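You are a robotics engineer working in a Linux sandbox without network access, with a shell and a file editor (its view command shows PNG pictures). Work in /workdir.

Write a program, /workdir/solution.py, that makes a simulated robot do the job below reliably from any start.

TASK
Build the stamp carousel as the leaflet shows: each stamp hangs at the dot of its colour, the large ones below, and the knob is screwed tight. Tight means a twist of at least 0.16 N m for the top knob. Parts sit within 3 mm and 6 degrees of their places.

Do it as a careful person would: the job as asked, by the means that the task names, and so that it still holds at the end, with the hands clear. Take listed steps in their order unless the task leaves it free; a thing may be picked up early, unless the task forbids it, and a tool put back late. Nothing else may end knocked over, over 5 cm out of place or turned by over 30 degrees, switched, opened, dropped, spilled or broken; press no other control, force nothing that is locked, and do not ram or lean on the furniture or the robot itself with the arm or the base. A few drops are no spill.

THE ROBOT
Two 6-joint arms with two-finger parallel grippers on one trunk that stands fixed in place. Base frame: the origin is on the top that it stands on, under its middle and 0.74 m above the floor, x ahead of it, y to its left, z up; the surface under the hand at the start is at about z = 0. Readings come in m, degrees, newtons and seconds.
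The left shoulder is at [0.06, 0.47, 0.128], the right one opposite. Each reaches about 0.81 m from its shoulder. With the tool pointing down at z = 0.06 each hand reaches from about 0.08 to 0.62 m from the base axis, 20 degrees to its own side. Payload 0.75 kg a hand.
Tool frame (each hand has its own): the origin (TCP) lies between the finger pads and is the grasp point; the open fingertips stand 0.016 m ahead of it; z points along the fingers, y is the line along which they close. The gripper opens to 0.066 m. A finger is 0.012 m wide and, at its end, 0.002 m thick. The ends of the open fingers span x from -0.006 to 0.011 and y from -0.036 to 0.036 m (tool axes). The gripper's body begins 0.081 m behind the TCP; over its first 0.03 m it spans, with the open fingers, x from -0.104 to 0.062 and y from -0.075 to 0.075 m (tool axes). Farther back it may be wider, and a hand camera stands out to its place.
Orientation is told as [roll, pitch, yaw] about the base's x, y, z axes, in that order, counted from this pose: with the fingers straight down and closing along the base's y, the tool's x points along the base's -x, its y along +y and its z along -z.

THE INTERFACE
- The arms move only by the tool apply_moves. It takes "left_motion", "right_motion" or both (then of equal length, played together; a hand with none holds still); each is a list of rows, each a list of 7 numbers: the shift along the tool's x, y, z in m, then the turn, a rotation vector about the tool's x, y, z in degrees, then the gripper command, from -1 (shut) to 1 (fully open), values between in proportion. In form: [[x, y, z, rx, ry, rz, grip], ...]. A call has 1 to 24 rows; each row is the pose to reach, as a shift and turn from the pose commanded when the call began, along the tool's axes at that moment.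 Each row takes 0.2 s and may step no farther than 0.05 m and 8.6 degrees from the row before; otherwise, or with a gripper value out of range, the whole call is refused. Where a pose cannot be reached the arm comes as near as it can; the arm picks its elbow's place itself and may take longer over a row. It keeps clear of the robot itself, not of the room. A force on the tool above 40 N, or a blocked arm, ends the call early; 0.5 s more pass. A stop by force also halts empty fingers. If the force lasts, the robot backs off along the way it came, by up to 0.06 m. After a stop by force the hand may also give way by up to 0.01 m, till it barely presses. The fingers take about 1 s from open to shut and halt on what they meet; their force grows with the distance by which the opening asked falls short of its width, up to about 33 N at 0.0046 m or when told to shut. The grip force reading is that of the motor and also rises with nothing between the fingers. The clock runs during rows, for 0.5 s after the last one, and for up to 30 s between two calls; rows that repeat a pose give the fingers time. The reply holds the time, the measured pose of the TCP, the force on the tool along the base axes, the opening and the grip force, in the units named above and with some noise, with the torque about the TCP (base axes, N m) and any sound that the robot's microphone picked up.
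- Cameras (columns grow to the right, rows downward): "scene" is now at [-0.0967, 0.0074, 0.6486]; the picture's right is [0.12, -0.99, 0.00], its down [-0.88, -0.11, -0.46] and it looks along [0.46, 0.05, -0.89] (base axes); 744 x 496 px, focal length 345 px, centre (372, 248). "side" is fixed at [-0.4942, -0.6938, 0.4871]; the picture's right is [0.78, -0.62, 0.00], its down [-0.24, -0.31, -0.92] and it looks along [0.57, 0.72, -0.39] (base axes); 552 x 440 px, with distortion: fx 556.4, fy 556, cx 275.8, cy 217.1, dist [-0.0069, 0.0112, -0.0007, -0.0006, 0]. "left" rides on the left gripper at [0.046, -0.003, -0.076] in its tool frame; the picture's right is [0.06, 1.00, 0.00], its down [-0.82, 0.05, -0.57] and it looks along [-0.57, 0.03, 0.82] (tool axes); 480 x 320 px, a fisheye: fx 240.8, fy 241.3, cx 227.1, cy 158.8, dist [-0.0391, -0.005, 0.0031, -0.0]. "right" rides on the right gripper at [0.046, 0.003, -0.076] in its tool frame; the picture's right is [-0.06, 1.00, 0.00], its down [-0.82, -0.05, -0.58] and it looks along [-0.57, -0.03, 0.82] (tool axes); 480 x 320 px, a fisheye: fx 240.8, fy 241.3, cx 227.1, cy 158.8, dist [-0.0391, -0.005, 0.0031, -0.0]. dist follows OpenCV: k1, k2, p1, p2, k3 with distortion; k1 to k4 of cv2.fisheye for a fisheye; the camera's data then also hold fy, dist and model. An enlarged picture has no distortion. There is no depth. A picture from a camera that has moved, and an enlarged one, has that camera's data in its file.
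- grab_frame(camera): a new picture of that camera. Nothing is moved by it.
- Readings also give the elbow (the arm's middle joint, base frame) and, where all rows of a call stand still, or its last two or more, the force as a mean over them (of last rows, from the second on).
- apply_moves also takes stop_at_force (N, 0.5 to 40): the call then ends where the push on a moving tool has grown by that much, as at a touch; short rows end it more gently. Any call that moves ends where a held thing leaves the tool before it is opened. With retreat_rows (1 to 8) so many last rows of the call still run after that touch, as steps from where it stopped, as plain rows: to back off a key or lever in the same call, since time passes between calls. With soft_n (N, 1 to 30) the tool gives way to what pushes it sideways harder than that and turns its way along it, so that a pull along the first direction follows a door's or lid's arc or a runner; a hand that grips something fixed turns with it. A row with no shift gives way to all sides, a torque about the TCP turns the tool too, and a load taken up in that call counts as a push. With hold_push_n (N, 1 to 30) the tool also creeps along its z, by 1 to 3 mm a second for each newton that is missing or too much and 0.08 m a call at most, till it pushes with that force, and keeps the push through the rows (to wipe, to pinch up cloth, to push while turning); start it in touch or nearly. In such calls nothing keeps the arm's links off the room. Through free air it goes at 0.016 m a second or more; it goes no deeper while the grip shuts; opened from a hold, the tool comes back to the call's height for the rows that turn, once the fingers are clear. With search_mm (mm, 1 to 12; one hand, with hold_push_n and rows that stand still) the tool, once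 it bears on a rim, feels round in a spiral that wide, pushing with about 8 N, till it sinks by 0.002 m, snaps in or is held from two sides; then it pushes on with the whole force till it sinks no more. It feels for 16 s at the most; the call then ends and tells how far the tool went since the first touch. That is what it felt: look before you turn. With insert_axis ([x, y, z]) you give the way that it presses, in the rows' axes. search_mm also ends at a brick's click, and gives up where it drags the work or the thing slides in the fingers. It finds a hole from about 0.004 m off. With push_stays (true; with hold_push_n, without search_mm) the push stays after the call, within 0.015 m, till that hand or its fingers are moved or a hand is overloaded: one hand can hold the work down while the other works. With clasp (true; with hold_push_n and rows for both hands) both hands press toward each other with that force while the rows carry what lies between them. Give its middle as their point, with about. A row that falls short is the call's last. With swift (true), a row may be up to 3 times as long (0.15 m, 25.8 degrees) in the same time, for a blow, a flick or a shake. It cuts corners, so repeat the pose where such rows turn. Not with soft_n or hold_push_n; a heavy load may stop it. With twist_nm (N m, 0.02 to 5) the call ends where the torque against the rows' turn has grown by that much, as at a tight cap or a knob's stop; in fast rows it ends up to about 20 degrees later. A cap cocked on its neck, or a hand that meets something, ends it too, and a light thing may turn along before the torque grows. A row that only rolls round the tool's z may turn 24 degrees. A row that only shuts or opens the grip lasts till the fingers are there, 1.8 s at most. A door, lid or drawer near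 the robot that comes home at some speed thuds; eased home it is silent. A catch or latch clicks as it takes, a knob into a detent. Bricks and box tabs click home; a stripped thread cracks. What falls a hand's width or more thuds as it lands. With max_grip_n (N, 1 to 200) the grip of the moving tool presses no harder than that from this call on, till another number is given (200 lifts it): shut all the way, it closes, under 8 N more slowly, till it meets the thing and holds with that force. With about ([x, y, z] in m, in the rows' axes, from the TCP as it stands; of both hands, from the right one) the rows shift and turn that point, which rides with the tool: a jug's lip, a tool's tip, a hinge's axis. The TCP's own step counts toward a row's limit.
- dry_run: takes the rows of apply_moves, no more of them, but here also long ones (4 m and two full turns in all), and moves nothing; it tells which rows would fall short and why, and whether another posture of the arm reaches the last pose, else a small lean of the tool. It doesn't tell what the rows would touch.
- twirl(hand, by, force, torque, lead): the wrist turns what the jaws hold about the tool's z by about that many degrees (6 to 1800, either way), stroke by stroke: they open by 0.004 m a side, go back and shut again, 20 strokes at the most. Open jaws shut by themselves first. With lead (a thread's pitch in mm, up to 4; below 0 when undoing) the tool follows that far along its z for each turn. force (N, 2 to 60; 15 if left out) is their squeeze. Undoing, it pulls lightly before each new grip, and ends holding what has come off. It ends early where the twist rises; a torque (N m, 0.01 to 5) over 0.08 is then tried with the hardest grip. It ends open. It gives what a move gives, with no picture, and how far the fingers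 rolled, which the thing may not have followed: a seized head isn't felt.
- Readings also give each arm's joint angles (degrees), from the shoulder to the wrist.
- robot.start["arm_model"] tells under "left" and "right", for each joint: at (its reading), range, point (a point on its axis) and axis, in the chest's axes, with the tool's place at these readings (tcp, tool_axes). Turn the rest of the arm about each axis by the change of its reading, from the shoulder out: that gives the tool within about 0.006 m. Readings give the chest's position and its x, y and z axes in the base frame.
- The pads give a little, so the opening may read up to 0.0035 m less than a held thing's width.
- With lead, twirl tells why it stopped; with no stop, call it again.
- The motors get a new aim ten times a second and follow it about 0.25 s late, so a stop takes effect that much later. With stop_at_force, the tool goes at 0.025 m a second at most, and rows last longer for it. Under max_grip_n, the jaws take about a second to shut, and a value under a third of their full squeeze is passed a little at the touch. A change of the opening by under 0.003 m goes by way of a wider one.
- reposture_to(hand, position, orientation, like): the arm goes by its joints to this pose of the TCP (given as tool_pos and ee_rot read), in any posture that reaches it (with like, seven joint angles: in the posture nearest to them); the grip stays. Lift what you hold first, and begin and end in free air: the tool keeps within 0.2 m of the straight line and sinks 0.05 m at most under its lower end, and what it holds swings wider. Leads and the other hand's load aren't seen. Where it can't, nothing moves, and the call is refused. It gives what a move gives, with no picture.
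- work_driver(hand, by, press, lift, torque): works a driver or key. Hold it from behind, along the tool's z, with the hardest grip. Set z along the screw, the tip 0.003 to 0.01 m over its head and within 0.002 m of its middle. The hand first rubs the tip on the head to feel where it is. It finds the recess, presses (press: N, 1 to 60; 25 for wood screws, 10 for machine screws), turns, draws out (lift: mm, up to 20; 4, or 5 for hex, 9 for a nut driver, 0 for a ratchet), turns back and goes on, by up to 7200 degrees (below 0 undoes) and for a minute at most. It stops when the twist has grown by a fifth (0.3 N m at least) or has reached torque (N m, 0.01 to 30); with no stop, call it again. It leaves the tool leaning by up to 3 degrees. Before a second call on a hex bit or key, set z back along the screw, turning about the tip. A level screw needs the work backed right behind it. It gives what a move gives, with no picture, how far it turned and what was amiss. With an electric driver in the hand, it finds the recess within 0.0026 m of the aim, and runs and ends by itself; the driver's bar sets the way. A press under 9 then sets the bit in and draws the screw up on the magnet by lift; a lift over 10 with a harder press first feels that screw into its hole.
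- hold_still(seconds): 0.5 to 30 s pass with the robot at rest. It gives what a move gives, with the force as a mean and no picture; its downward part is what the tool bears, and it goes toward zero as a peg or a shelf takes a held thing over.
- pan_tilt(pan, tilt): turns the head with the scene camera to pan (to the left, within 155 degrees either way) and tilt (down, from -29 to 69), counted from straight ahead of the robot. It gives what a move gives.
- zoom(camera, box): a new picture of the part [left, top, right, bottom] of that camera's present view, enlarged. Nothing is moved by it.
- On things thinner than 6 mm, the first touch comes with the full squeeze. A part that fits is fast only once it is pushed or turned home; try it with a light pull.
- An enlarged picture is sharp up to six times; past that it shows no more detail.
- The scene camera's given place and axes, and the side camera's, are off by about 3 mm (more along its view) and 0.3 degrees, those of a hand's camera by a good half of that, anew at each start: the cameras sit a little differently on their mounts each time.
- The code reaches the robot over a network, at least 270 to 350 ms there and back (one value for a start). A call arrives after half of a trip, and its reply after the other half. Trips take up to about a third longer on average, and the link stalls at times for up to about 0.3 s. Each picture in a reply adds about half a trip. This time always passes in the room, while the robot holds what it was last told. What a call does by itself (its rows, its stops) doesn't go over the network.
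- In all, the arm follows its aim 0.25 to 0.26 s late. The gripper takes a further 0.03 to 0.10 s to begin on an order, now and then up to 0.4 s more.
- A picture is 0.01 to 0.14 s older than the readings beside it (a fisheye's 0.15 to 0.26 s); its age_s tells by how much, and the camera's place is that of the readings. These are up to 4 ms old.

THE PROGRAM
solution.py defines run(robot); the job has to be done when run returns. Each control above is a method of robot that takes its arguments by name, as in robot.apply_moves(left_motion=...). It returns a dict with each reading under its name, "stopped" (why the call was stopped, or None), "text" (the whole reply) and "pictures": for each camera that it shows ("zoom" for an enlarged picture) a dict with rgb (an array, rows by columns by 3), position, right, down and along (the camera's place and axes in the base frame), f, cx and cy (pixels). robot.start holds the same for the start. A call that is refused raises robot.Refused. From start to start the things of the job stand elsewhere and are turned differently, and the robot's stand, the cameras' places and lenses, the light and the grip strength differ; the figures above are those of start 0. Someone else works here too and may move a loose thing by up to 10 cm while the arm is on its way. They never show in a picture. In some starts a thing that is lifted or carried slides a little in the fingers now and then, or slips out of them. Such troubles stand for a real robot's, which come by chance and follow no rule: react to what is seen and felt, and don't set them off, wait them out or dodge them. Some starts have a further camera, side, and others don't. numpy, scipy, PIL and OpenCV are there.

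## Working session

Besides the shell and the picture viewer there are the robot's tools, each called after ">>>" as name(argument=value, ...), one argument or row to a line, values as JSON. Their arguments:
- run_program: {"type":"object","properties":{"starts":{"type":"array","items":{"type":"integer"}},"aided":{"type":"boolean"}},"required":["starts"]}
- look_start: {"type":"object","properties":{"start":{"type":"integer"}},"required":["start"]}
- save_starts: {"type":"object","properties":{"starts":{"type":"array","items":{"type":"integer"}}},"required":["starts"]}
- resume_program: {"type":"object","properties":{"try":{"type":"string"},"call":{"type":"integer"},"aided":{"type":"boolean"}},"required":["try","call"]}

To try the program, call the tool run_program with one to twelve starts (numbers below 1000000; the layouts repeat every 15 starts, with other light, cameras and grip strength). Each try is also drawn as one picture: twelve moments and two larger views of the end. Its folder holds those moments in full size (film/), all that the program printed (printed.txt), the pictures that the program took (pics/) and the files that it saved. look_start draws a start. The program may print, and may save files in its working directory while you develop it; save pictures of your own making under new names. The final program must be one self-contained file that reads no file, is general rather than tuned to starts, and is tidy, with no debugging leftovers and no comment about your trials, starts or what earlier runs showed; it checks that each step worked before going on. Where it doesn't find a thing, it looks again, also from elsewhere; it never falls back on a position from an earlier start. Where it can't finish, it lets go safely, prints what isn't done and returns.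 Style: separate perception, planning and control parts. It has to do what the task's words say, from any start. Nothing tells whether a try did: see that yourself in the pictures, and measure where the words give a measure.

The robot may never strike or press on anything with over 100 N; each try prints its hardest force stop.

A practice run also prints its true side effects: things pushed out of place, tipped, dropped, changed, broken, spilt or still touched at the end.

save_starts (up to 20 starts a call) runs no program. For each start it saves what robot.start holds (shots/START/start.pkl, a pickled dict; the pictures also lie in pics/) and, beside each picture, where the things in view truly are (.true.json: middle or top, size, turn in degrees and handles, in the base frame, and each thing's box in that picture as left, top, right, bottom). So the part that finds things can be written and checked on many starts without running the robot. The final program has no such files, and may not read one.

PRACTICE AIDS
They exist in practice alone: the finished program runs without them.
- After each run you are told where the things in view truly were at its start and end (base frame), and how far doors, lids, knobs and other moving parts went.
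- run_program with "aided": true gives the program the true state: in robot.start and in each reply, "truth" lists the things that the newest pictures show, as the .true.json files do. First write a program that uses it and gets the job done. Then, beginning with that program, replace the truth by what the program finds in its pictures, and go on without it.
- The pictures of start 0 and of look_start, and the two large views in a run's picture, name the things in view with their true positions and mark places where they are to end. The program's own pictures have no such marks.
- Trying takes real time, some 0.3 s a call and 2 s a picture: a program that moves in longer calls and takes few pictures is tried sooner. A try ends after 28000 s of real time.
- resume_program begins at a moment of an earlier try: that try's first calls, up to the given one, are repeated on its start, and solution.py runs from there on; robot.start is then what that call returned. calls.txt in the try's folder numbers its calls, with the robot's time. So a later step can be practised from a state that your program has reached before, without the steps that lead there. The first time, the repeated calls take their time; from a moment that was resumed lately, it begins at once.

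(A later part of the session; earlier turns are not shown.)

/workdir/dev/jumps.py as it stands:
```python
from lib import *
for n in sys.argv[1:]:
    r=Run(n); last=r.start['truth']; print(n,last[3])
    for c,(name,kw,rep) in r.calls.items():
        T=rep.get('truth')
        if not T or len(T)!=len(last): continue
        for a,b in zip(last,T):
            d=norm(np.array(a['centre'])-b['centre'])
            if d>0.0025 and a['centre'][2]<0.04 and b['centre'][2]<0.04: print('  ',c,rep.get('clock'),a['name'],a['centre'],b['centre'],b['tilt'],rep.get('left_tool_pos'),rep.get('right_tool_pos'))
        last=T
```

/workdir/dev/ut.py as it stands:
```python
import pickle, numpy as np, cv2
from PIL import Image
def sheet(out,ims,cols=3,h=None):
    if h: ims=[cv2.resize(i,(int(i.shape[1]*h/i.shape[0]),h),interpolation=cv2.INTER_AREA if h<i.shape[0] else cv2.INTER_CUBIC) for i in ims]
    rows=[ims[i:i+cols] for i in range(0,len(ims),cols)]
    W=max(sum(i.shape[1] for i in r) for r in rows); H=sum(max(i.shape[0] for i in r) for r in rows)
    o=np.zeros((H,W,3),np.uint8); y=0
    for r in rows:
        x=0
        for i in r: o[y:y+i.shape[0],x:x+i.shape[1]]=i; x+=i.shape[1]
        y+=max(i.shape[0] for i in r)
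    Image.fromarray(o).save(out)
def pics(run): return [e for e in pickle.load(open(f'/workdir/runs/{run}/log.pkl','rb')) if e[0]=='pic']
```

View /workdir/runs/015_start2/film.png

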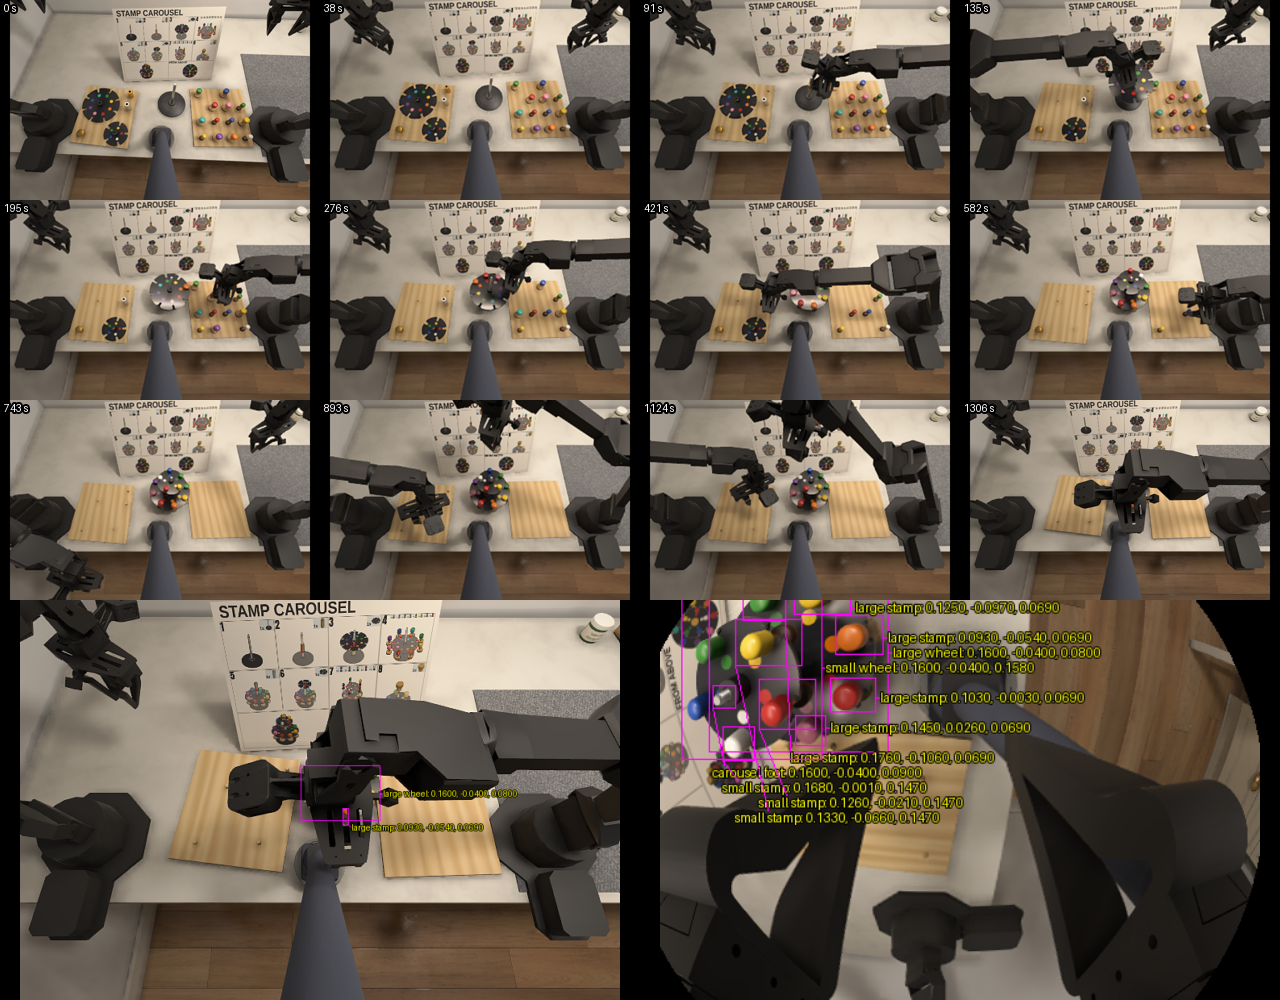

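```bash
cd /workdir/runs && sed -n '/== start_knob/,/^\[415/p' 015_start2/log.txt | head -50 | cut -c1-230; echo; sed -n '1,/^\[22 /p' 015_start2/log.txt | cut -c1-200
```

```text
[389 664s] == start_knob
[389 664s]   -- take left knob 
[389 664s]     route [[287.0, 364.0, 181.0], [9.0, 320.0, 89.0]] worst [0.0, 0.0, 1.2] 0.3s
[391 706s]     travel left [  9. 320.  64.] miss [-0.   0.   0.6] q [-83. -19. 147. -24.  69. 137.] F [-0.5, -1.0, 3.4] w 42.2
[392 706s]       fit 444 left KNOB 1 share 0.73 n 81 [1.3 3.2 0.7] [-0.4 -0.2 -0.1] chi 8 0.1s
[392 706s]       fit 445 left KNOB 1 share 0.74 n 82 [1.3 3.2 0.7] [-0.4 -0.2 -0. ] chi 1 0.0s
[392 706s]     seen knob left [  8.5 321.    7.9] tilt 0.0 yaw 0.0 
[393 709s]     glide miss [ 0.2 -1.3  1.5] F [-0.2, -2.1, 3.7] w 42.2
[394 710s]     settle 1 [-0.3 -0.9  1. ] trim [ 0.02 -0.07  0.07  0.02 -0.02  0.06]
[395 711s]     grip (0, 25) 25.7 F [1.6, 0.5, 6.1] w 25.8
[396 713s]     glide miss [ 0.7  0.6 -0.8] F [0.4, 0.9, -6.1] w 25.8 load [  8.6 320.7  29.1] tilt 0.1 yaw -0.3 
[396 713s]   -- set_down left
[396 713s]     route [[26.0, 367.0, 105.0], [13.0, -163.0, 184.0]] worst [8.2, 3.0, 0.0] 5.8s
[397 720s]   >> apply_moves left hand out of reach, approached as far as the arm can: row 3 (row 3: the arm would meet the robot's body; short by 0.024 m and 0.0 degrees)
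[398 721s]   >> apply_moves left hand out of reach, approached as far as the arm can: row 1 (row 1: the arm would meet the robot's body; short by 0.016 m and 6.0 degrees)
[398 721s]     travel left [  13. -163.   64.] miss [  8.9 508.1  26.1] q [-78. -30. 149. -22.  78. 138.] F [0.1, -10.9, -1.8] w 25.8 load [ 20.4 345.7  64.1] tilt 1.1 yaw 0.2 
[399 721s]       fit 446 left KNOB 1 share 0.97 n 77 [ 0.3 -0.3 -0. ] [-0.2  0.3 -0. ] chi 0 0.1s
[399 721s]     held knob left [0.1 0.1 0.8] [-24.2  -0.1] 
[400 724s]   >> apply_moves left hand out of reach, approached as far as the arm can: row 4 (row 4: joint 6 at its end (1 is at the shoulder); short by 0.012 m and 3.0 degrees)
[403 737s]     glide miss [-211.2  188.5   13.1] F [4.2, 8.1, -1.6] w 25.8 load [-199.2   24.5   26.5] tilt 1.0 yaw 67.6 
[408 762s]     glide miss [-212.8  186.    12.2] F [3.2, 8.3, -0.5] w 25.8 load [-200.7   22.    19.7] tilt 1.1 yaw 67.3 
[409 763s]   >> apply_moves heard: thud
[409 763s]     grip (0.0426,) 0.0 F [1.7, 7.5, 0.2] w 42.9
[410 766s]   >> apply_moves heard: thud
[410 766s]     glide miss [ 15.1 276.3  14. ] F [-0.1, -0.8, -5.8] w 42.9
[410 766s]   -- take right knob 
[410 766s]     route [[-179.0, 303.0, 99.0], [287.0, 364.0, 180.0]] worst [0.0, 0.0, 0.0] 0.4s
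[411 770s]   >> apply_moves left hand out of reach, approached as far as the arm can: row 5 (row 5: the arm would meet the robot's body; short by 0.007 m and 1.0 degrees)
[412 774s]     travel left [287. 364. 180.] miss [-248.7 -200.9  -56. ] q [-84.  -2. 114. -19.  76.  63.] F [-0.8, 7.6, -1.9] w 42.9
[412 774s]     route [[241.0, -385.0, 301.0], [-201.0, 22.0, 144.0]] worst [0.0, 59.3, 0.4] 16.0s
[414 797s]   >> apply_moves right hand out of reach, approached as far as the arm can: row 1 (row 1: the arm would meet the robot's body; short by 0.013 m and 1.0 degrees)
[414 797s]     travel right [-201.   22.   64.] miss [222.9  -5.1 163.3] q [ 94.  28.  50.   1. 100.  -1.] F [1.1, -13.0, -5.4] w 42.6
[415 797s]       fit 447 right KNOB 1 share 0.00 n 0 [0. 0. 0.] [0. 0. 0.] chi 0 0.0s
[437 811s] == start_knob
[437 811s]     route [[29.0, 188.0, 107.0], [287.0, 364.0, 180.0]] worst [0.0, 0.0, 0.0] 0.4s
[438 1025s]   >> apply_moves left hand out of reach, approached as far as the arm can: row 8 (row 8: the arm would meet the robot's body; short by 0.004 m and 1.0 degrees)
[439 1029s]     travel left [287. 364. 180.] miss [-179.5 -188.   -90.4] q [-73.   2. 116. -15.  75.  67.] F [-2.2, 6.4, -0.5] w 42.9
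[439 1029s]     route [[230.0, -45.0, 277.0], [287.0, -364.0, 180.0]] worst [0.0, 0.0, 0.0] 0.3s
[440 1030s]   >> apply_moves right hand out of reach, approached as far as the arm can: row 2 (row 2: joint 5 at its end (1 is at the shoulder); short by 0.003 m and 0.0 degrees)
[440 1030s]     travel right [ 287. -364.  180.] miss [-115.7  362.5  118. ] q [ 76.  38.  18.   1. 122.  -3.] F [-2.0, -6.4, -3.1] w 42.6
[457 1030s]   -- spot_from left  
[457 1030s]     route [[160.0, -50.0, 323.0], [287.0, -364.0, 180.0]] worst [27.4, 0.0, 0.0] 0.4s
[458 1244s]   >> apply_moves right hand out of reach, approached as far as the arm can: row 1 (row 1: joint 5 at its end (1 is at the shoulder); short by 0.039 m and 5.0 degrees)
[459 1246s]     travel right [ 287. -364.  180.] miss [-84.1 310.1  71.1] q [71. 17. 63.  1. 99.  0.] F [4.0, 10.5, 4.4] w 42.6
[459 1246s]     route [[99.0, 226.0, 115.0], [-145.0, 117.0, 125.0]] worst [0.0, 4.9, 0.0] 6.3s
[460 1255s]   >> apply_moves left hand out of reach, approached as far as the arm can: row 10 (row 10: the arm would meet the robot's body; short by 0.007 m and 3.0 degrees)
[461 1256s]   >> apply_moves left hand out of reach, approached as far as the arm can: row 1 (row 1: the arm would meet the robot's body; short by 0.029 m and 2.0 degrees)
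[461 1256s]     travel left [-171.   74.  100.] miss [221.3 255.9 -27.4] q [-88. -20. 144.  -7.  75. 129.] F [0.8, -5.9, 0.9] w 42.9
[462 1256s]   -- spot_from left  
[462 1256s]     route [[203.0, -54.0, 251.0], [287.0, -364.0, 180.0]] worst [0.0, 0.0, 0.0] 0.4s

[3 1s]   found short sleeve fit 2 0.95 [195.4 143.    8. ] tilt 0.0 yaw -0.0 err [ 7.4  1.  -0. ] true tilt 0
[3 1s]   found yellow small stamp fit 16 0.87 [  17. -161.    8.] tilt 0.0 yaw 0.0 err [ 6.   1.  -0.5] true tilt 0
[3 1s]   found green large stamp fit 14 0.87 [ 212.1 -155.6    8. ] tilt 0.0 yaw -0.0 err [ 6.1  0.4 -0.5] true tilt 0
[3 1s]   found long sleeve fit 6 0.84 [132.3 144.8   8. ] tilt 0.0 yaw 0.0 err [ 6.3 -0.2 -0. ] true tilt 0
[3 1s]   found foot fit 1 0.80 [165.9 -40.3  -0. ] tilt 0.0 yaw -0.0 err [ 5.9 -0.3  0.5] true tilt 0
[3 1s]   found teal large stamp fit 15 0.76 [  82.2 -159.     8. ] tilt 0.0 yaw 0.0 err [ 6.2  1.  -0.5] true tilt 0
[4 1s]   found green small stamp fit 38 0.96 [ 154.  -337.4    8. ] tilt 0.0 yaw 0.0 no truth
[4 1s]   found red small stamp fit 36 0.93 [  84.9 -221.3    8. ] tilt 0.0 yaw -0.0 err [ 6.9 -2.3 -0.5] true tilt 0
[4 1s]   found white small stamp fit 39 0.92 [  22.7 -341.1    8. ] tilt 0.0 yaw 0.0 err [ 6.7 -4.1 -0.5] true tilt 0
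[4 1s]   found blue small stamp fit 37 0.93 [  86.6 -280.3    8. ] tilt 0.0 yaw -0.0 no truth
[4 1s]   found yellow large stamp fit 31 0.91 [  88.2 -339.     8. ] tilt 0.0 yaw 0.0 err [ 7.2 -4.  -0.5] true tilt 0
[4 1s]   found purple large stamp fit 28 0.91 [  19.1 -223.1    8. ] tilt 0.0 yaw -0.0 err [ 6.1 -3.1 -0.5] true tilt 0
[4 1s]   found red large stamp fit 29 0.90 [ 150.4 -219.     8. ] tilt 0.0 yaw -0.0 err [ 7.4 -2.  -0.5] true tilt 0
[4 1s]   found orange large stamp fit 30 0.88 [  20.9 -282.1    8. ] tilt 0.0 yaw 0.0 err [ 5.9 -3.1 -0.5] true tilt 0
[4 1s]   found pink large stamp fit 35 0.88 [ 152. -278.    8.] tilt 0.0 yaw 0.0 err [ 7.  -3.  -0.5] true tilt 0
[4 1s]   found blue large stamp fit 32 0.88 [ 217.8 -276.3    8. ] tilt 0.0 yaw 0.0 err [ 7.8 -3.3 -0.5] true tilt 0
[5 1s]   found knob fit 43 0.95 [ 17.4 323.    8. ] tilt 0.0 yaw 0.0 
[5 1s]   found small wheel fit 52 0.92 [ 23.4 187.7   8.1] tilt 0.0 yaw 56.7 err [6.4 0.8 0.1] true tilt 0
[5 1s]   found large wheel fit 47 0.86 [148.7 272.7   8.1] tilt 0.1 yaw 20.7 err [7.8 0.7 0.1] true tilt 0
[5 1s]   -- orient left
[6 1s]       fit 57 left ? 1 share 0.99 n 146 [-4.   0.2  2.5] [-0.1  0.1 -0. ] chi 6 0.1s
[6 1s]     route [[310.0, -364.0, 287.0], [287.0, -364.0, 180.0]] worst [0.0, 0.0, 0.0] 0.3s
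[7 24s]     travel right [ 287. -364.  180.] miss [2.7 0.1 4.4] q [ 25. -20. 119.  -0.  80.   0.] F [5.3, 2.3, 0.9] w 65.9
[8 25s]     route [[396.0, 468.0, 280.0], [99.0, 238.0, 135.0]] worst [0.0, 0.0, 0.0] 0.4s
[9 30s]     travel left [ 99. 238. 135.] miss [ 1.6 -0.7  1.4] q [-81. -15. 124.   1.  78.  -1.] F [1.2, -5.9, 0.7] w 65.9
[11 31s]       fit 58 left SHORT_SLEEVE 5 share 0.35 n 381 [-18.3  -0.4   1.1] [-0.4  3.5  2.6] chi 4 0.6s
[11 31s]     offsets left [0. 0. 0. 0. 0. 0.]
[11 31s]     route [[99.0, 238.0, 136.0], [99.0, 238.0, 180.0]] worst [0.0, 0.0, 0.0] 0.2s
[12 34s]     travel left [ 99. 238. 180.] miss [ 0.   0.7 -0.9] q [-81. -17. 118.   0.  87.  -0.] F [-1.2, -0.9, -4.5] w 65.9
[13 34s]       fit 59 left SHORT_SLEEVE 5 share 0.30 n 358 [-21.3  -1.6  -0. ] [-0.5  3.5  2. ] chi 4 0.5s
[13 34s]     offsets left [0. 0. 0. 0. 0. 0.]
[13 34s] SETBACK the left hand does not see the parts
[13 34s] == recover
[13 34s]     route [[98.0, 240.0, 180.0], [287.0, 364.0, 180.0]] worst [0.0, 0.0, 0.0] 0.3s
[14 38s]     travel left [287. 364. 180.] miss [ 0.1 -1.   0.4] q [-25. -20. 120.  -0.  80.   0.] F [4.8, -3.2, 2.6] w 65.9
[15 38s]       fit 60 scene FOOT 1 share 0.90 n 395 [ 1.5 -0.1  1.8] [-0.1  0.   0. ] chi 5 0.1s
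[15 38s]     seen foot scene [166.9 -42.3  -0. ] tilt 0.0 yaw 0.0 err [ 6.9 -2.3  0.5] true tilt 0
[16 38s]     stock shsl:61 0.96/148 losl:62 0.86/146 kn:63 0.91/98 lawh:64 0.88/722 rela:65 0.91/162 orla:66 0.89/148 yela:67 0.84/159 grla:68 0.85/153 tela:69 0.84/133 blla:70 0.83/163 pula:71 0.85/1
[17 41s]   -- orient left
[18 41s]       fit 79 left ? 1 share 1.00 n 148 [-0.   0.1  0.1] [-0.  0. -0.] chi 0 0.1s
[18 41s]     route [[286.0, 364.0, 180.0], [99.0, 238.0, 135.0]] worst [0.0, 0.0, 0.0] 0.3s
[19 45s]     travel left [ 99. 238. 135.] miss [ 0.8 -0.1  1.3] q [-80. -15. 124.   0.  79.  -0.] F [-0.7, -1.0, 3.7] w 65.9
[20 45s]       fit 80 left SHORT_SLEEVE 5 share 0.34 n 369 [-18.   -0.3   1.6] [-0.4  3.5  2.4] chi 4 0.4s
[20 45s]     offsets left [0. 0. 0. 0. 0. 0.]
[20 45s]     route [[99.0, 239.0, 136.0], [99.0, 238.0, 180.0]] worst [0.0, 0.0, 0.0] 0.2s
[21 47s]     travel left [ 99. 238. 180.] miss [ 1.2 -1.5 -0.2] q [-80. -17. 117.  -0.  88.   0.] F [-0.5, -0.4, -5.6] w 65.9
[22 47s]       fit 81 left SHORT_SLEEVE 5 share 0.81 n 951 [-26.1  -5.8   1.3] [-1.1  3.6  4.8] chi 8 0.4s
```

```bash
cd /workdir/runs && sed -n '/== start_knob/,/== tighten/p' 015_start9/log.txt | grep -v " fit " | cut -c1-210 | head -90
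```

```text
[370 609s] == start_knob
[370 609s]   -- take left knob 
[370 609s]     route [[289.0, 363.0, 182.0], [4.0, 305.0, 89.0]] worst [0.0, 0.0, 0.4] 0.2s
[371 647s]     travel left [  4. 305.  64.] miss [-0.3 -0.7  1.3] q [-108.  -27.  148.   -1.   59.    3.] F [1.5, -1.4, 2.7] w 42.6
[372 647s]     seen knob left [  3.1 304.9   8. ] tilt 0.0 yaw -0.0 
[373 649s]     glide miss [ 0.3 -1.8  2.3] F [1.2, -0.9, 3.5] w 42.6
[375 651s]     settle 2 [-0.2 -1.2  1.2] trim [-0.05 -0.09  0.14 -0.01 -0.15 -0.02]
[376 652s]     grip (0, 25) 19.9 F [1.0, -3.6, 4.0] w 25.8
[377 654s]     glide miss [ 0.5  1.6 -2. ] F [0.6, 0.6, -5.5] w 25.8 load [  3.6 306.5  27.9] tilt 0.2 yaw -0.0 
[377 654s]   -- set_down left
[377 654s]     route [[3.0, 306.0, 54.0], [103.0, 312.0, 65.0]] worst [0.0, 0.0, 0.0] 0.4s
[378 658s]     travel left [103. 312.  65.] miss [-0.5 -1.5  0.3] q [-75. -29. 150.  -1.  60.   3.] F [0.8, -5.6, -0.4] w 25.8 load [102.5 311.1  38.4] tilt 0.1 yaw 33.5 
[379 658s]     held knob left [-0.1 -0.1  0.3] [-0.6  0.1] 
[380 660s]     glide miss [0.7 0.1 0. ] F [-1.8, -0.9, 3.1] w 25.8 load [103.6 312.7  13.6] tilt 0.2 yaw 33.7 
[381 661s]     glide miss [ 0.6 -0.5  0.7] F [1.1, 1.1, 9.4] w 25.8 load [103.6 312.1   8.3] tilt 0.2 yaw 33.8 
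[382 662s]     grip (0.0426,) 0.1 F [3.0, 0.0, 2.0] w 42.9
[383 664s]     glide miss [ 0.1  1.  -1.8] F [0.5, 1.3, -4.7] w 42.9
[383 664s]   -- take left knob 
[383 664s]     route [[103.0, 314.0, 72.0], [103.0, 311.0, 89.0]] worst [0.0, 0.0, 1.1] 0.2s
[384 699s]     travel left [103. 311.  64.] miss [-1.8  0.3  0.9] q [ -94.  -14.  143.   16.   73. -145.] F [1.7, -1.4, 2.6] w 42.9
[385 699s]     seen knob left [103.6 311.9   7.9] tilt 0.1 yaw 33.8 
[386 702s]     glide miss [-1.8 -0.7  0.7] F [-2.2, -1.5, 3.8] w 42.9
[387 702s]     settle 1 [-1.1 -0.1  0.7] trim [ 0.   -0.07  0.15  0.04 -0.18 -0.03]
[388 704s]     grip (0, 25) 19.9 F [-0.7, 0.1, 3.8] w 25.8
[389 706s]     glide miss [ 0.1  2.1 -2.4] F [1.0, 0.8, -6.1] w 25.8 load [103.2 314.8  27.5] tilt 0.2 yaw 34.4 
[389 706s]   -- set_down left
[389 706s]     route [[112.0, 275.0, 133.0], [18.0, -123.0, 244.0]] worst [0.0, 0.0, 0.0] 3.7s
[391 718s]     travel left [  14. -173.   64.] miss [-0.5  0.  -1.9] q [-94.  48.  49.  -1.  59.   4.] F [0.2, -3.2, 3.3] w 25.8 load [  13.7 -175.1   36.1] tilt 0.3 yaw -105.7 
[392 718s]     held knob left [-0.3 -0.   0.1] [-24.    0.1] 
[393 720s]     glide miss [-0.4  0.9 -0.5] F [-0.3, -2.6, 2.7] w 25.8 load [  13.8 -174.2   13. ] tilt 0.2 yaw -105.7 
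[394 721s]     glide miss [-0.2  1.   0.2] F [-0.4, -3.4, 3.9] w 25.8 load [  13.9 -174.2    7.7] tilt 0.2 yaw -105.6 
[395 723s]     grip (0.0426,) 0.0 F [-0.4, -3.9, 0.3] w 42.9
[396 724s]     glide miss [ 0.3  0.7 -2.4] F [-1.2, -15.3, -0.7] w 42.9
[396 724s]   -- take left knob 
[396 724s]     route [[15.0, -164.0, 69.0], [14.0, -173.0, 89.0]] worst [0.0, 0.0, 1.1] 0.3s
[397 729s]     travel left [  14. -173.   64.] miss [-0.3  0.3  1.1] q [-94.  48.  50.  -1.  58.   4.] F [-1.0, -2.7, 3.8] w 42.9
[398 729s]     seen knob left [  13.8 -173.3    7.9] tilt 0.0 yaw -105.6 
[399 731s]     glide miss [ 0.3 -0.4  1.4] F [0.1, -3.0, 3.2] w 42.9
[400 732s]     settle 1 [ 0.9 -0.5  0.6] trim [-0.01 -0.07  0.17  0.03 -0.18 -0.02]
[401 733s]     grip (0, 25) 19.9 F [-0.2, -7.7, 2.2] w 25.8
[402 735s]     glide miss [ 0.3  0.8 -4.7] F [0.9, 0.6, -6.7] w 25.8 load [  14.7 -172.4   25.2] tilt 0.3 yaw -105.5 
[402 735s]   -- set_down left
[402 735s]     route [[15.0, -172.0, 51.0], [14.0, -174.0, 64.0]] worst [0.0, 0.0, 0.0] 0.4s
[403 736s]     travel left [  14. -174.   64.] miss [-0.6  1.  -0.5] q [-94.  48.  49.  -1.  59.   3.] F [0.0, 7.8, -3.8] w 25.8 load [  13.5 -174.1   37.5] tilt 0.2 yaw -105.6 
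[404 736s]     held knob left [-0.2 -0.   0.2] [-24.1   0.3] 
[405 739s]     glide miss [-0.6  1.4 -1.1] F [-1.2, -3.7, 2.2] w 25.8 load [  13.5 -173.9   12.4] tilt 0.2 yaw -105.8 
[406 740s]     glide miss [-0.4  0.8  0.6] F [0.7, 16.9, 0.6] w 25.8 load [  13.7 -174.4    8.1] tilt 0.1 yaw -105.8 
[407 741s]     grip (0.0426,) 0.0 F [0.3, 12.5, 1.1] w 42.9
[408 743s]     glide miss [ 0.9  0.4 -1.3] F [0.0, -14.9, -2.0] w 42.9
[408 743s] SETBACK there is no way to take the knob
[408 743s] == recover
[408 743s]     route [[16.0, -165.0, 151.0], [241.0, 386.0, 360.0]] worst [0.0, 0.0, 0.0] 3.9s
[410 756s]     travel left [287. 364. 180.] miss [-0.1  0.2  3.4] q [-25. -20. 119.  -1.  82.   4.] F [0.7, -0.6, 3.3] w 42.9
[411 756s]     seen foot scene [161.2 -46.    0.1] tilt 0.0 yaw 0.0 err [ 1.2 -1.   0.6] true tilt 0
[411 756s]     seen small wheel scene [161.4 -46.  148.1] tilt 0.2 yaw -135.8 err [ 1.3 -1.   0.1] true tilt 0
[411 756s]     seen large wheel scene [161.2 -46.   70.1] tilt 0.1 yaw -32.0 err [ 1.2 -1.   0.1] true tilt 0
[412 756s]     stock kn:415 0.95/87
[412 756s] == start_knob
[412 756s]   -- take right knob 
[412 756s]     route [[287.0, -364.0, 180.0], [14.0, -174.0, 89.0]] worst [0.0, 0.0, 0.4] 0.4s
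[413 765s]     travel right [  14. -174.   64.] miss [ 0.2 -0.2  1.5] q [ 99.  -3. 126.   1.  56.   2.] F [0.9, 0.2, 2.9] w 42.9
[414 765s]     seen knob right [  13.3 -174.8    7.8] tilt 0.1 yaw -105.8 
[415 767s]     glide miss [ 0.3 -0.5 -0.4] F [1.3, 0.7, 3.1] w 42.9
[416 769s]     grip (0, 25) 20.0 F [0.2, -0.5, 5.5] w 25.8
[417 770s]     glide miss [ 0.3 -0.3 -2.1] F [-1.9, -0.1, -5.7] w 25.8 load [  13.5 -175.2   27.7] tilt 0.1 yaw -105.7 
[418 770s]     seen foot scene [161.2 -46.1   0.1] tilt 0.0 yaw 0.0 err [ 1.3 -1.   0.6] true tilt 0
[418 770s]     route [[14.0, -176.0, 53.0], [149.0, -96.0, 253.0]] worst [0.0, 0.0, 0.0] 0.7s
[419 776s]     travel right [161. -47. 228.] miss [ 1.4 -0.7 -0.3] q [76. 15. 70.  1. 95.  3.] F [-2.3, -8.6, -4.6] w 25.8 load [162.6 -46.7 202.8] tilt 0.2 yaw -128.6 
[420 776s]     held knob right [-1.6 -0.  -1.5] [-0.3  0. ] 
[421 777s]     glide miss [-0.   0.8 -1.6] F [2.7, 10.3, 1.8] w 25.8 load [161.2 -45.3 186.4] tilt 0.3 yaw -128.4 
[422 777s]     held knob right [-1.6 -0.1 -1.6] [-0.4 -0.1] 
[422 777s]     UNSEEN foot right
[422 777s]     seen small wheel right [161.4 -46.2 148.1] tilt 0.2 yaw -135.9 err [ 1.4 -1.2  0.1] true tilt 0
[423 777s]     held knob right [-1.6 -0.1 -1.6] [-0.5 -0.1] 
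[423 777s]     UNSEEN foot right
[423 777s]     seen small wheel right [161.4 -46.2 148.1] tilt 0.3 yaw -135.9 err [ 1.4 -1.2  0.1] true tilt 0
[424 781s]     glide miss [-1.1  1.  -0.1] F [3.7, 10.1, 3.3] w 25.8 load [160.2 -45.1 173.9] tilt 0.2 yaw -128.2 
[425 781s]     held knob right [-1.6 -0.1 -1.7] [-0.8 -0. ] 
[425 781s] == tighten
```

```bash
cd /workdir/runs && sed -n '/== start_knob/,/== tighten/p' 015_start0/log.txt | grep -v " fit " | grep -v "seen small"| cut -c1-170 | awk 'NR<42 || NR>95'; cd ../dev; python3 jumps.py 015_start0 015_start2 015_start9
```

```text
[375 620s] == start_knob
[375 620s]   -- take left knob 
[375 620s]     route [[286.0, 364.0, 181.0], [-7.0, 281.0, 89.0]] worst [0.0, 0.0, 0.4] 0.3s
[376 629s]     travel left [  7. 319.  64.] miss [-1.5 -1.8 -1.1] q [-110.  -29.  151.   -1.   59.    1.] F [0.5, -4.6, 1.0] w 43.0
[377 629s]     seen knob left [  6.7 318.8   8. ] tilt 0.0 yaw 0.0 
[378 631s]     glide miss [-0.8  0.3 -0.7] F [-1.8, -0.8, 2.9] w 43.0
[379 633s]     grip (0, 25) 23.2 F [-3.2, -4.0, 0.0] w 24.5
[380 634s]     glide miss [ 0.1 -0.8 -1.8] F [1.3, -0.4, -5.5] w 24.5 load [  6.3 318.3  28.2] tilt 0.2 yaw 0.2 
[381 634s]     seen foot scene [145.9 -23.7   0.1] tilt 0.1 yaw 0.0 err [1.9 0.4 0.6] true tilt 0
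[381 634s]     route [[7.0, 320.0, 52.0], [146.0, -22.0, 227.0]] worst [0.0, 0.0, 0.0] 0.4s
[382 640s]     travel left [146. -22. 227.] miss [ 1.6 -0.8 -1. ] q [-80.  32.  43.  -1. 105.   1.] F [-2.3, 12.7, -7.3] w 24.5 load [147.5 -24.3 202.1] tilt 0.2 yaw 29.8
[383 640s]     held knob left [-0.4 -0.2 -2.9] [-0.2 -0.7] 
[384 642s]     glide miss [-0.1 -0.4 -2.2] F [2.4, -17.2, 4.1] w 24.5 load [145.9 -23.6 185.8] tilt 0.5 yaw 29.7 
[385 642s]     held knob left [-0.4 -0.2 -3. ] [-0.2 -0.7] 
[385 642s]     UNSEEN foot left
[387 645s]     settle 2 [ 0.4 -0.2 -1.3] trim [-0.04 -0.11  0.07 -0.02 -0.04  0.03]
[388 645s]     held knob left [-0.4 -0.2 -3.1] [-0.2 -0.7] 
[388 645s]     UNSEEN foot left
[389 647s]     glide miss [ 0.1 -0.9  6.6] F [2.4, -13.5, 7.7] w 24.5 load [146.2 -24.8 180.7] tilt 1.1 yaw 29.8 
[390 647s]     held knob left [-0.3 -0.2 -3.2] [-0.3 -0.7] 
[391 649s]     glide miss [-1.8  0.  -0.1] F [-3.5, 12.9, -5.6] w 24.5 load [146.7 -23.5 187.9] tilt 0.2 yaw 29.7 
[392 649s]     held knob left [-0.3 -0.2 -3.2] [-0.3 -0.7] 
[392 649s]     seen foot left [145.9 -23.8   0.1] tilt 0.1 yaw 0.0 err [1.9 0.4 0.6] true tilt 0
[394 652s]     settle 2 [-0.8 -1.  -1.2] trim [ 0.03 -0.09  0.02 -0.04  0.03  0.04]
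[395 652s]     held knob left [-0.3 -0.2 -3.3] [-0.3 -0.7] 
[395 652s]     UNSEEN foot left
[397 655s]     settle 2 [-0.2  0.3  0.6] trim [ 0.05 -0.05 -0.01 -0.05 -0.01  0.04]
[398 657s]     glide miss [-1.4  0.1  4.5] F [1.0, -6.2, 3.4] w 24.5 load [147.  -23.5 178.6] tilt 0.5 yaw 29.5 
[399 657s]     held knob left [-0.3 -0.2 -3.3] [-0.3 -0.6] 
[400 658s]     glide miss [ 0.7 -0.7 -0.1] F [-1.8, 12.6, -5.5] w 24.5 load [144.6 -22.6 188. ] tilt 0.0 yaw 29.7 
[401 658s]     held knob left [-0.3 -0.2 -3.3] [-0.3 -0.6] 
[401 658s]     UNSEEN foot left
[403 661s]     settle 2 [ 0.5 -0.5 -0.4] trim [ 0.01 -0.14  0.15 -0.04 -0.08  0.05]
[404 661s]     held knob left [-0.3 -0.2 -3.3] [-0.4 -0.6] 
[404 661s]     UNSEEN foot left
[405 663s]     settle 1 [-0.1 -0.6 -0. ] trim [ 0.01 -0.17  0.22 -0.04 -0.13  0.06]
[406 665s]     glide miss [-0.  -0.6  6.9] F [0.8, -12.6, 6.7] w 24.5 load [144.  -22.6 181. ] tilt 0.6 yaw 29.7 
[407 665s]     held knob left [-0.2 -0.2 -3.4] [-0.4 -0.6] 
[408 667s]     glide miss [-1.1  0.4  0.1] F [-2.9, 12.7, -7.0] w 24.5 load [145.6 -25.1 188.1] tilt 0.1 yaw 29.6 
[409 667s]     held knob left [-0.3 -0.2 -3.4] [-0.3 -0.6] 
[409 667s]     seen foot left [146.  -23.6   0.1] tilt 0.1 yaw 0.0 err [2.  0.6 0.6] true tilt 0
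015_start0 {'name': 'large stamp', 'centre': [0.138, -0.228, 0.035], 'size': [0.032, 0.032, 0.053], 'yaw': -88.0, 'tilt': 0, 'foot_top_z': [0.008, 0.061]}
   268 442.7 small wheel [0.024, 0.187, 0.018] [0.023, 0.188, 0.039] 0 [0.0251, 0.1907, 0.0533] [0.283, -0.3654, 0.1773]
015_start2 {'name': 'large stamp', 'centre': [0.143, -0.217, 0.035], 'size': [0.032, 0.032, 0.053], 'yaw': -88.0, 'tilt': 0, 'foot_top_z': [0.008, 0.061]}
   64 114.9 large wheel [0.141, 0.272, 0.018] [0.141, 0.273, 0.038] 0 [0.1364, 0.2742, 0.0552] [0.2912, -0.3575, 0.1831]
   272 469.4 small wheel [0.016, 0.188, 0.018] [0.017, 0.189, 0.039] 0 [0.0135, 0.1914, 0.0579] [0.287, -0.3604, 0.1793]
015_start9 {'name': 'large stamp', 'centre': [0.142, -0.231, 0.035], 'size': [0.032, 0.032, 0.053], 'yaw': -90.0, 'tilt': 0, 'foot_top_z': [0.008, 0.061]}
   53 98.4 large wheel [0.14, 0.291, 0.018] [0.139, 0.292, 0.039] 0 [0.139, 0.2954, 0.0541] [0.2884, -0.3626, 0.1847]
   267 446.9 small wheel [0.042, 0.178, 0.018] [0.042, 0.178, 0.038] 0 [0.282, 0.3663, 0.181] [0.0415, 0.1773, 0.0586]
```

```bash
cd /workdir/runs && for r in 015_start0 015_start9; do sed -n '/== tighten/,$p' $r/log.txt | grep -E "roll|seen knob" | sed -E 's/^\[[0-9]+ [0-9]+s\] +//; s/ \[\(.*, (-?[0-9.]+)\)\]/ y\1/; s/seen knob [a-z]+/\nK/; s/roll /r/; s/twist /t/; s/ yaw.*//' | tr '\n' ' ' | sed 's/K/\nK/g'; echo; done
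```

```text
r-82 t-0.08 y-67.0  
K [146.  -23.3 175.3] tilt 0.5 r160 t0.12 y-67.0 r-160 t-0.06 y-67.0  
K [146.2 -23.3 174.2] tilt 0.4 r159 t0.11 y-67.0 r-160 t-0.07 y-67.0  
K [146.3 -23.1 173.4] tilt 0.4 r159 t0.09 y-67.0 r-160 t-0.02 y-67.0  
K [146.4 -23.3 172.8] tilt 0.4 r159 t0.09 y-67.0 r-159 t-0.06 y-67.0  
K [146.6 -23.1 172.2] tilt 0.4 r160 t0.13 y-67.0 r-160 t-0.09 y-67.0  
K [146.6 -23.  171.5] tilt 0.5 r3 t0.09 y-67.0 r3 t0.11 y-67.0 r154 t0.11 y-67.0 r-160 t-0.08 y-67.0  
K [146.5 -23.  171. ] tilt 0.5 r3 t0.10 y-67.0 r3 t0.08 y-67.0 r153 t0.10 y-67.0 r-160 t-0.06 y-67.0  
K [146.4 -22.7 170.5] tilt 0.5 r3 t0.12 y-67.0 r3 t0.12 y-67.0 r154 t0.14 y-67.0 r-160 t-0.02 y-67.0  
K [146.4 -22.9 169.9] tilt 0.5 r3 t0.12 y-67.0 r3 t0.10 y-67.0 r154 t0.08 y-67.0 r-160 t-0.06 y-67.0  
K [146.5 -22.7 169.3] tilt 0.5 r3 t0.16 y-67.0 r3 t0.12 y-68.0 r3 t0.20 y-69.0 r3 t0.22 y-69.0 r3 t0.28 y-69.0 r3 t0.32 y-69.0 r3 t0.37 y-69.0 r3 t0.36 y-69.0 r3 t0.43 y-69.0 
r-83 t-0.10 y-102.0  
K [161.6 -45.6 173.9] tilt 0.3 r160 t0.10 y-102.0 r-160 t-0.10 y-102.0  
K [161.8 -45.7 173.6] tilt 0.3 r160 t0.09 y-103.0 r-159 t-0.11 y-103.0  
K [161.7 -45.8 173.1] tilt 0.3 r159 t0.13 y-103.0 r-160 t-0.06 y-103.0  
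K [161.6 -45.7 172.6] tilt 0.4 r160 t0.08 y-103.0 r-159 t-0.09 y-103.0  
K [161.6 -45.3 172.1] tilt 0.4 r159 t0.09 y-103.0 r-160 t-0.10 y-103.0  
K [161.5 -45.3 171.7] tilt 0.4 r160 t0.10 y-103.0 r-160 t-0.08 y-103.0  
K [161.8 -45.4 171.1] tilt 0.4 r3 t0.14 y-103.0 r3 t0.10 y-103.0 r154 t0.13 y-103.0 r-160 t-0.11 y-103.0  
K [161.7 -45.2 170.5] tilt 0.4 r3 t0.16 y-103.0 r3 t0.14 y-103.0 r154 t0.14 y-103.0 r-160 t-0.09 y-103.0  
K [161.7 -45.1 170. ] tilt 0.4 r3 t0.15 y-103.0 r3 t0.12 y-103.0 r154 t0.23 y-103.0 r-160 t-0.09 y-103.0  
K [162.  -45.4 169.5] tilt 0.4 r3 t0.26 y-103.0 r3 t0.29 y-103.0 r3 t0.35 y-104.0 r3 t0.38 y-104.0 r3 t0.41 y-104.0 r3 t0.44 y-104.0 
```

```bash
cd /workdir/dev && cat show.py lib.py ed.py; grep -E "^\[306 " ../runs/015_start2/log.txt | cut -c1-200; grep -h -E "fit .* right SMALL_WHEEL" ../runs/015_start*/log.txt | awk '{print $9"/"$11}' | tr '\n' ' '
```

```text
from lib import *
r=Run(sys.argv[1]); h=int(sys.argv[2]); cols=int(sys.argv[3]); I=[]
for a in sys.argv[4:]:
    if a[0]=='p':
        im=r.pic(int(a[1:]))['rgb']; im=(255*(im/255.)**.8).astype(np.uint8); im=im[::-1,::-1].copy() if im.shape[1]==480 else im; cv2.putText(im,a,(3,16),0,.55,(0,255,255),2); I.append(im)
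    else: I.append(r.overlay(int(a.lstrip('r')),2 if h>520 else 1,a[0]=='r'))
sheet('/workdir/pics/a.png',I,cols,h)
import sys,glob,pickle
sys.path.insert(0,'/workdir/dev')
for _f in sorted(glob.glob('/workdir/src/*.py')): exec(compile(open(_f).read(),_f,'exec'))
from ut import *
np.set_printoptions(suppress=True,linewidth=200,precision=2)
def draw(view,fits,s=1,gamma=0.7):
    im=(255*(view.rgb/255.)**gamma).astype(np.uint8)
    im=cv2.resize(im,None,fx=s,fy=s,interpolation=cv2.INTER_CUBIC)
    for f in fits if isinstance(fits,list) else [fits]:
        o=f.outline if isinstance(f,Fit) else f
        if o is None: continue
        h=f.hits if isinstance(f,Fit) else np.ones(len(o))
        for (u,v),k in zip((o.pixels+.5)*s-.5,h):
            cv2.circle(im,(int(round(u*16)),int(round(v*16))),10,(0,255,0) if k>.5 else (255,0,0),-1,cv2.LINE_AA,4)
    return im
def _un(x):
    if isinstance(x,dict):
        k=x.get('_')
        if k=='Pose': return Pose(x['p'],x['R'])
        if k=='Shape': return hand_shape(x['w']) if 'w' in x else PEG if x['n']=='PEG' else MAST[int(x['n'][4:])][0] if x['n'].startswith('MAST') else globals().get(x['n']).shape
        if k=='Fingers': return Fingers(x['w'])
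        if k=='obj':
            o=object.__new__(globals()[x['c']]); o.__dict__.update(_un(x['d'])); return o
        return {a:_un(b) for a,b in x.items()}
    if isinstance(x,(list,tuple)): return type(x)(_un(y) for y in x)
    return x
class Run:
    def __init__(s,name):
        s.dir=sorted(glob.glob(f'/workdir/runs/*{name}'))[-1]; s.pics={}; s.fits={}; s.calls={}; s.moves=[]; s.other=[]; s.kw={}
        with open(s.dir+'/rec.pkl','rb') as f:
            while True:
                try: e=pickle.load(f)
                except Exception: break
                if e[0]=='start': s.start=e[1]; s.pics.update({'s'+k:p for k,p in e[1].get('pictures',{}).items()})
                elif e[0]=='pic': s.pics[e[1]]=e[3]; s.kw[e[1]]=e[2]
                elif e[0]=='fit': s.fits[e[1]]=e[2:]
                elif e[0]=='call': s.calls[e[1]]=e[2:]
                elif e[0]=='move': s.moves.append(_un(e[1:]))
                else: s.other.append(_un(e))
    def pic(s,i):
        p=dict(s.pics[i])
        if isinstance(p['rgb'],bytes): p['rgb']=cv2.imdecode(np.frombuffer(p['rgb'],np.uint8),1)
        return p
    def fit(s,n):
        i,vp,things,guess,cov,screens,pose,share,a,k=_un(s.fits[n])
        v=View(s.pic(i)); v.pose=vp
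        return v,things,guess,cov,screens,pose
    def overlay(s,n,scale=1,refit=False):
        v,things,guess,cov,screens,pose=s.fit(n)
        if refit: pose=fit_pose(v,things,guess,cov,screens).pose
        o=Outline(v,[(a,pose@b,*c) for a,b,*c in things],screens)
        if len(o):
            off,sure=o.offsets(v,2); f=Fit(pose,cov,np.zeros(6),None,o,(abs(off)<1.3)*np.minimum(1,2*sure))
        else: f=Fit(pose,cov)
        im=draw(v,f,scale)
        if v.size[0]==480: im=im[::-1,::-1].copy()
        cv2.putText(im,'%d @%s %.2f'%(n,s.fits[n][0],f.share),(3,16),0,.55,(0,255,255),2); return im
def sub(f,a,b):
    f='/workdir/'+f; s=open(f).read(); assert s.count(a)==1,(f,a[:60],s.count(a)); open(f,'w').write(s.replace(a,b))
def cut(f,a,b,new):
    f='/workdir/'+f; s=open(f).read(); assert s.count(a)==1,(f,a,s.count(a)); i=s.index(a); j=s.index(b,i+1) if b else len(s); open(f,'w').write(s[:i]+new+s[j:])
[306 520s]       fit 327 right SMALL_STAMP 1 share 0.92 n 66 [-0.  -0.1  0.5] [ 0.3  0.  -0. ] chi 0 0.1s
[306 520s]     held red small stamp right [-0.6  0.  -1.1] [-9.9 -0.1] err [-3.8  0.1 -0.7] true tilt 1
[306 520s]       fit 328 right SMALL_WHEEL 1 share 0.49 n 80 [-0.5  0.6 -0.3] [ 0.   0.  -0.2] chi 1 0.1s
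[306 520s]       fit 329 right SMALL_WHEEL 1 share 0.52 n 86 [-0.8  0.9 -0.9] [0.2 0.5 1.1] chi 2 0.1s
[306 520s]     UNSEEN small wheel right
[306 520s] SETBACK the small wheel does not stand as expected
0.89/109 0.96/151 0.84/191 0.87/99 0.96/135 0.82/149 0.86/95 0.58/91 0.58/90 0.78/134 0.89/104 0.93/115 0.85/142 0.87/50 0.90/69 0.73/97 0.80/109 0.88/107 0.49/80 0.52/86 0.91/136 0.93/151 0.86/181 0.88/107 0.94/118 0.83/147 0.92/107 0.93/118 0.81/132 0.92/107 0.91/122 0.86/140 0.89/62 0.92/103 0.85/120 0.86/362 0.84/272 0.86/257 0.86/256 0.86/278 0.83/256 0.91/119 0.96/143 0.87/182 0.87/99 0.89/90 0.85/128 0.92/108 0.93/115 0.85/144 0.90/104 0.95/117 0.85/143 0.90/64 0.88/104 0.85/121 0.83/143 0.81/132 0.75/150 0.74/149 0.76/155 0.75/152 0.75/153 0.73/144 0.73/144 0.79/162 0.70/140 0.69/139 0.74/150 0.74/151 0.69/136 0.69/135 0.71/147 0.72/148 
```

```bash
cd /workdir/dev && python3 show.py 015_start2 520 2 328 p306 58 81
```

```text
(no output)
```

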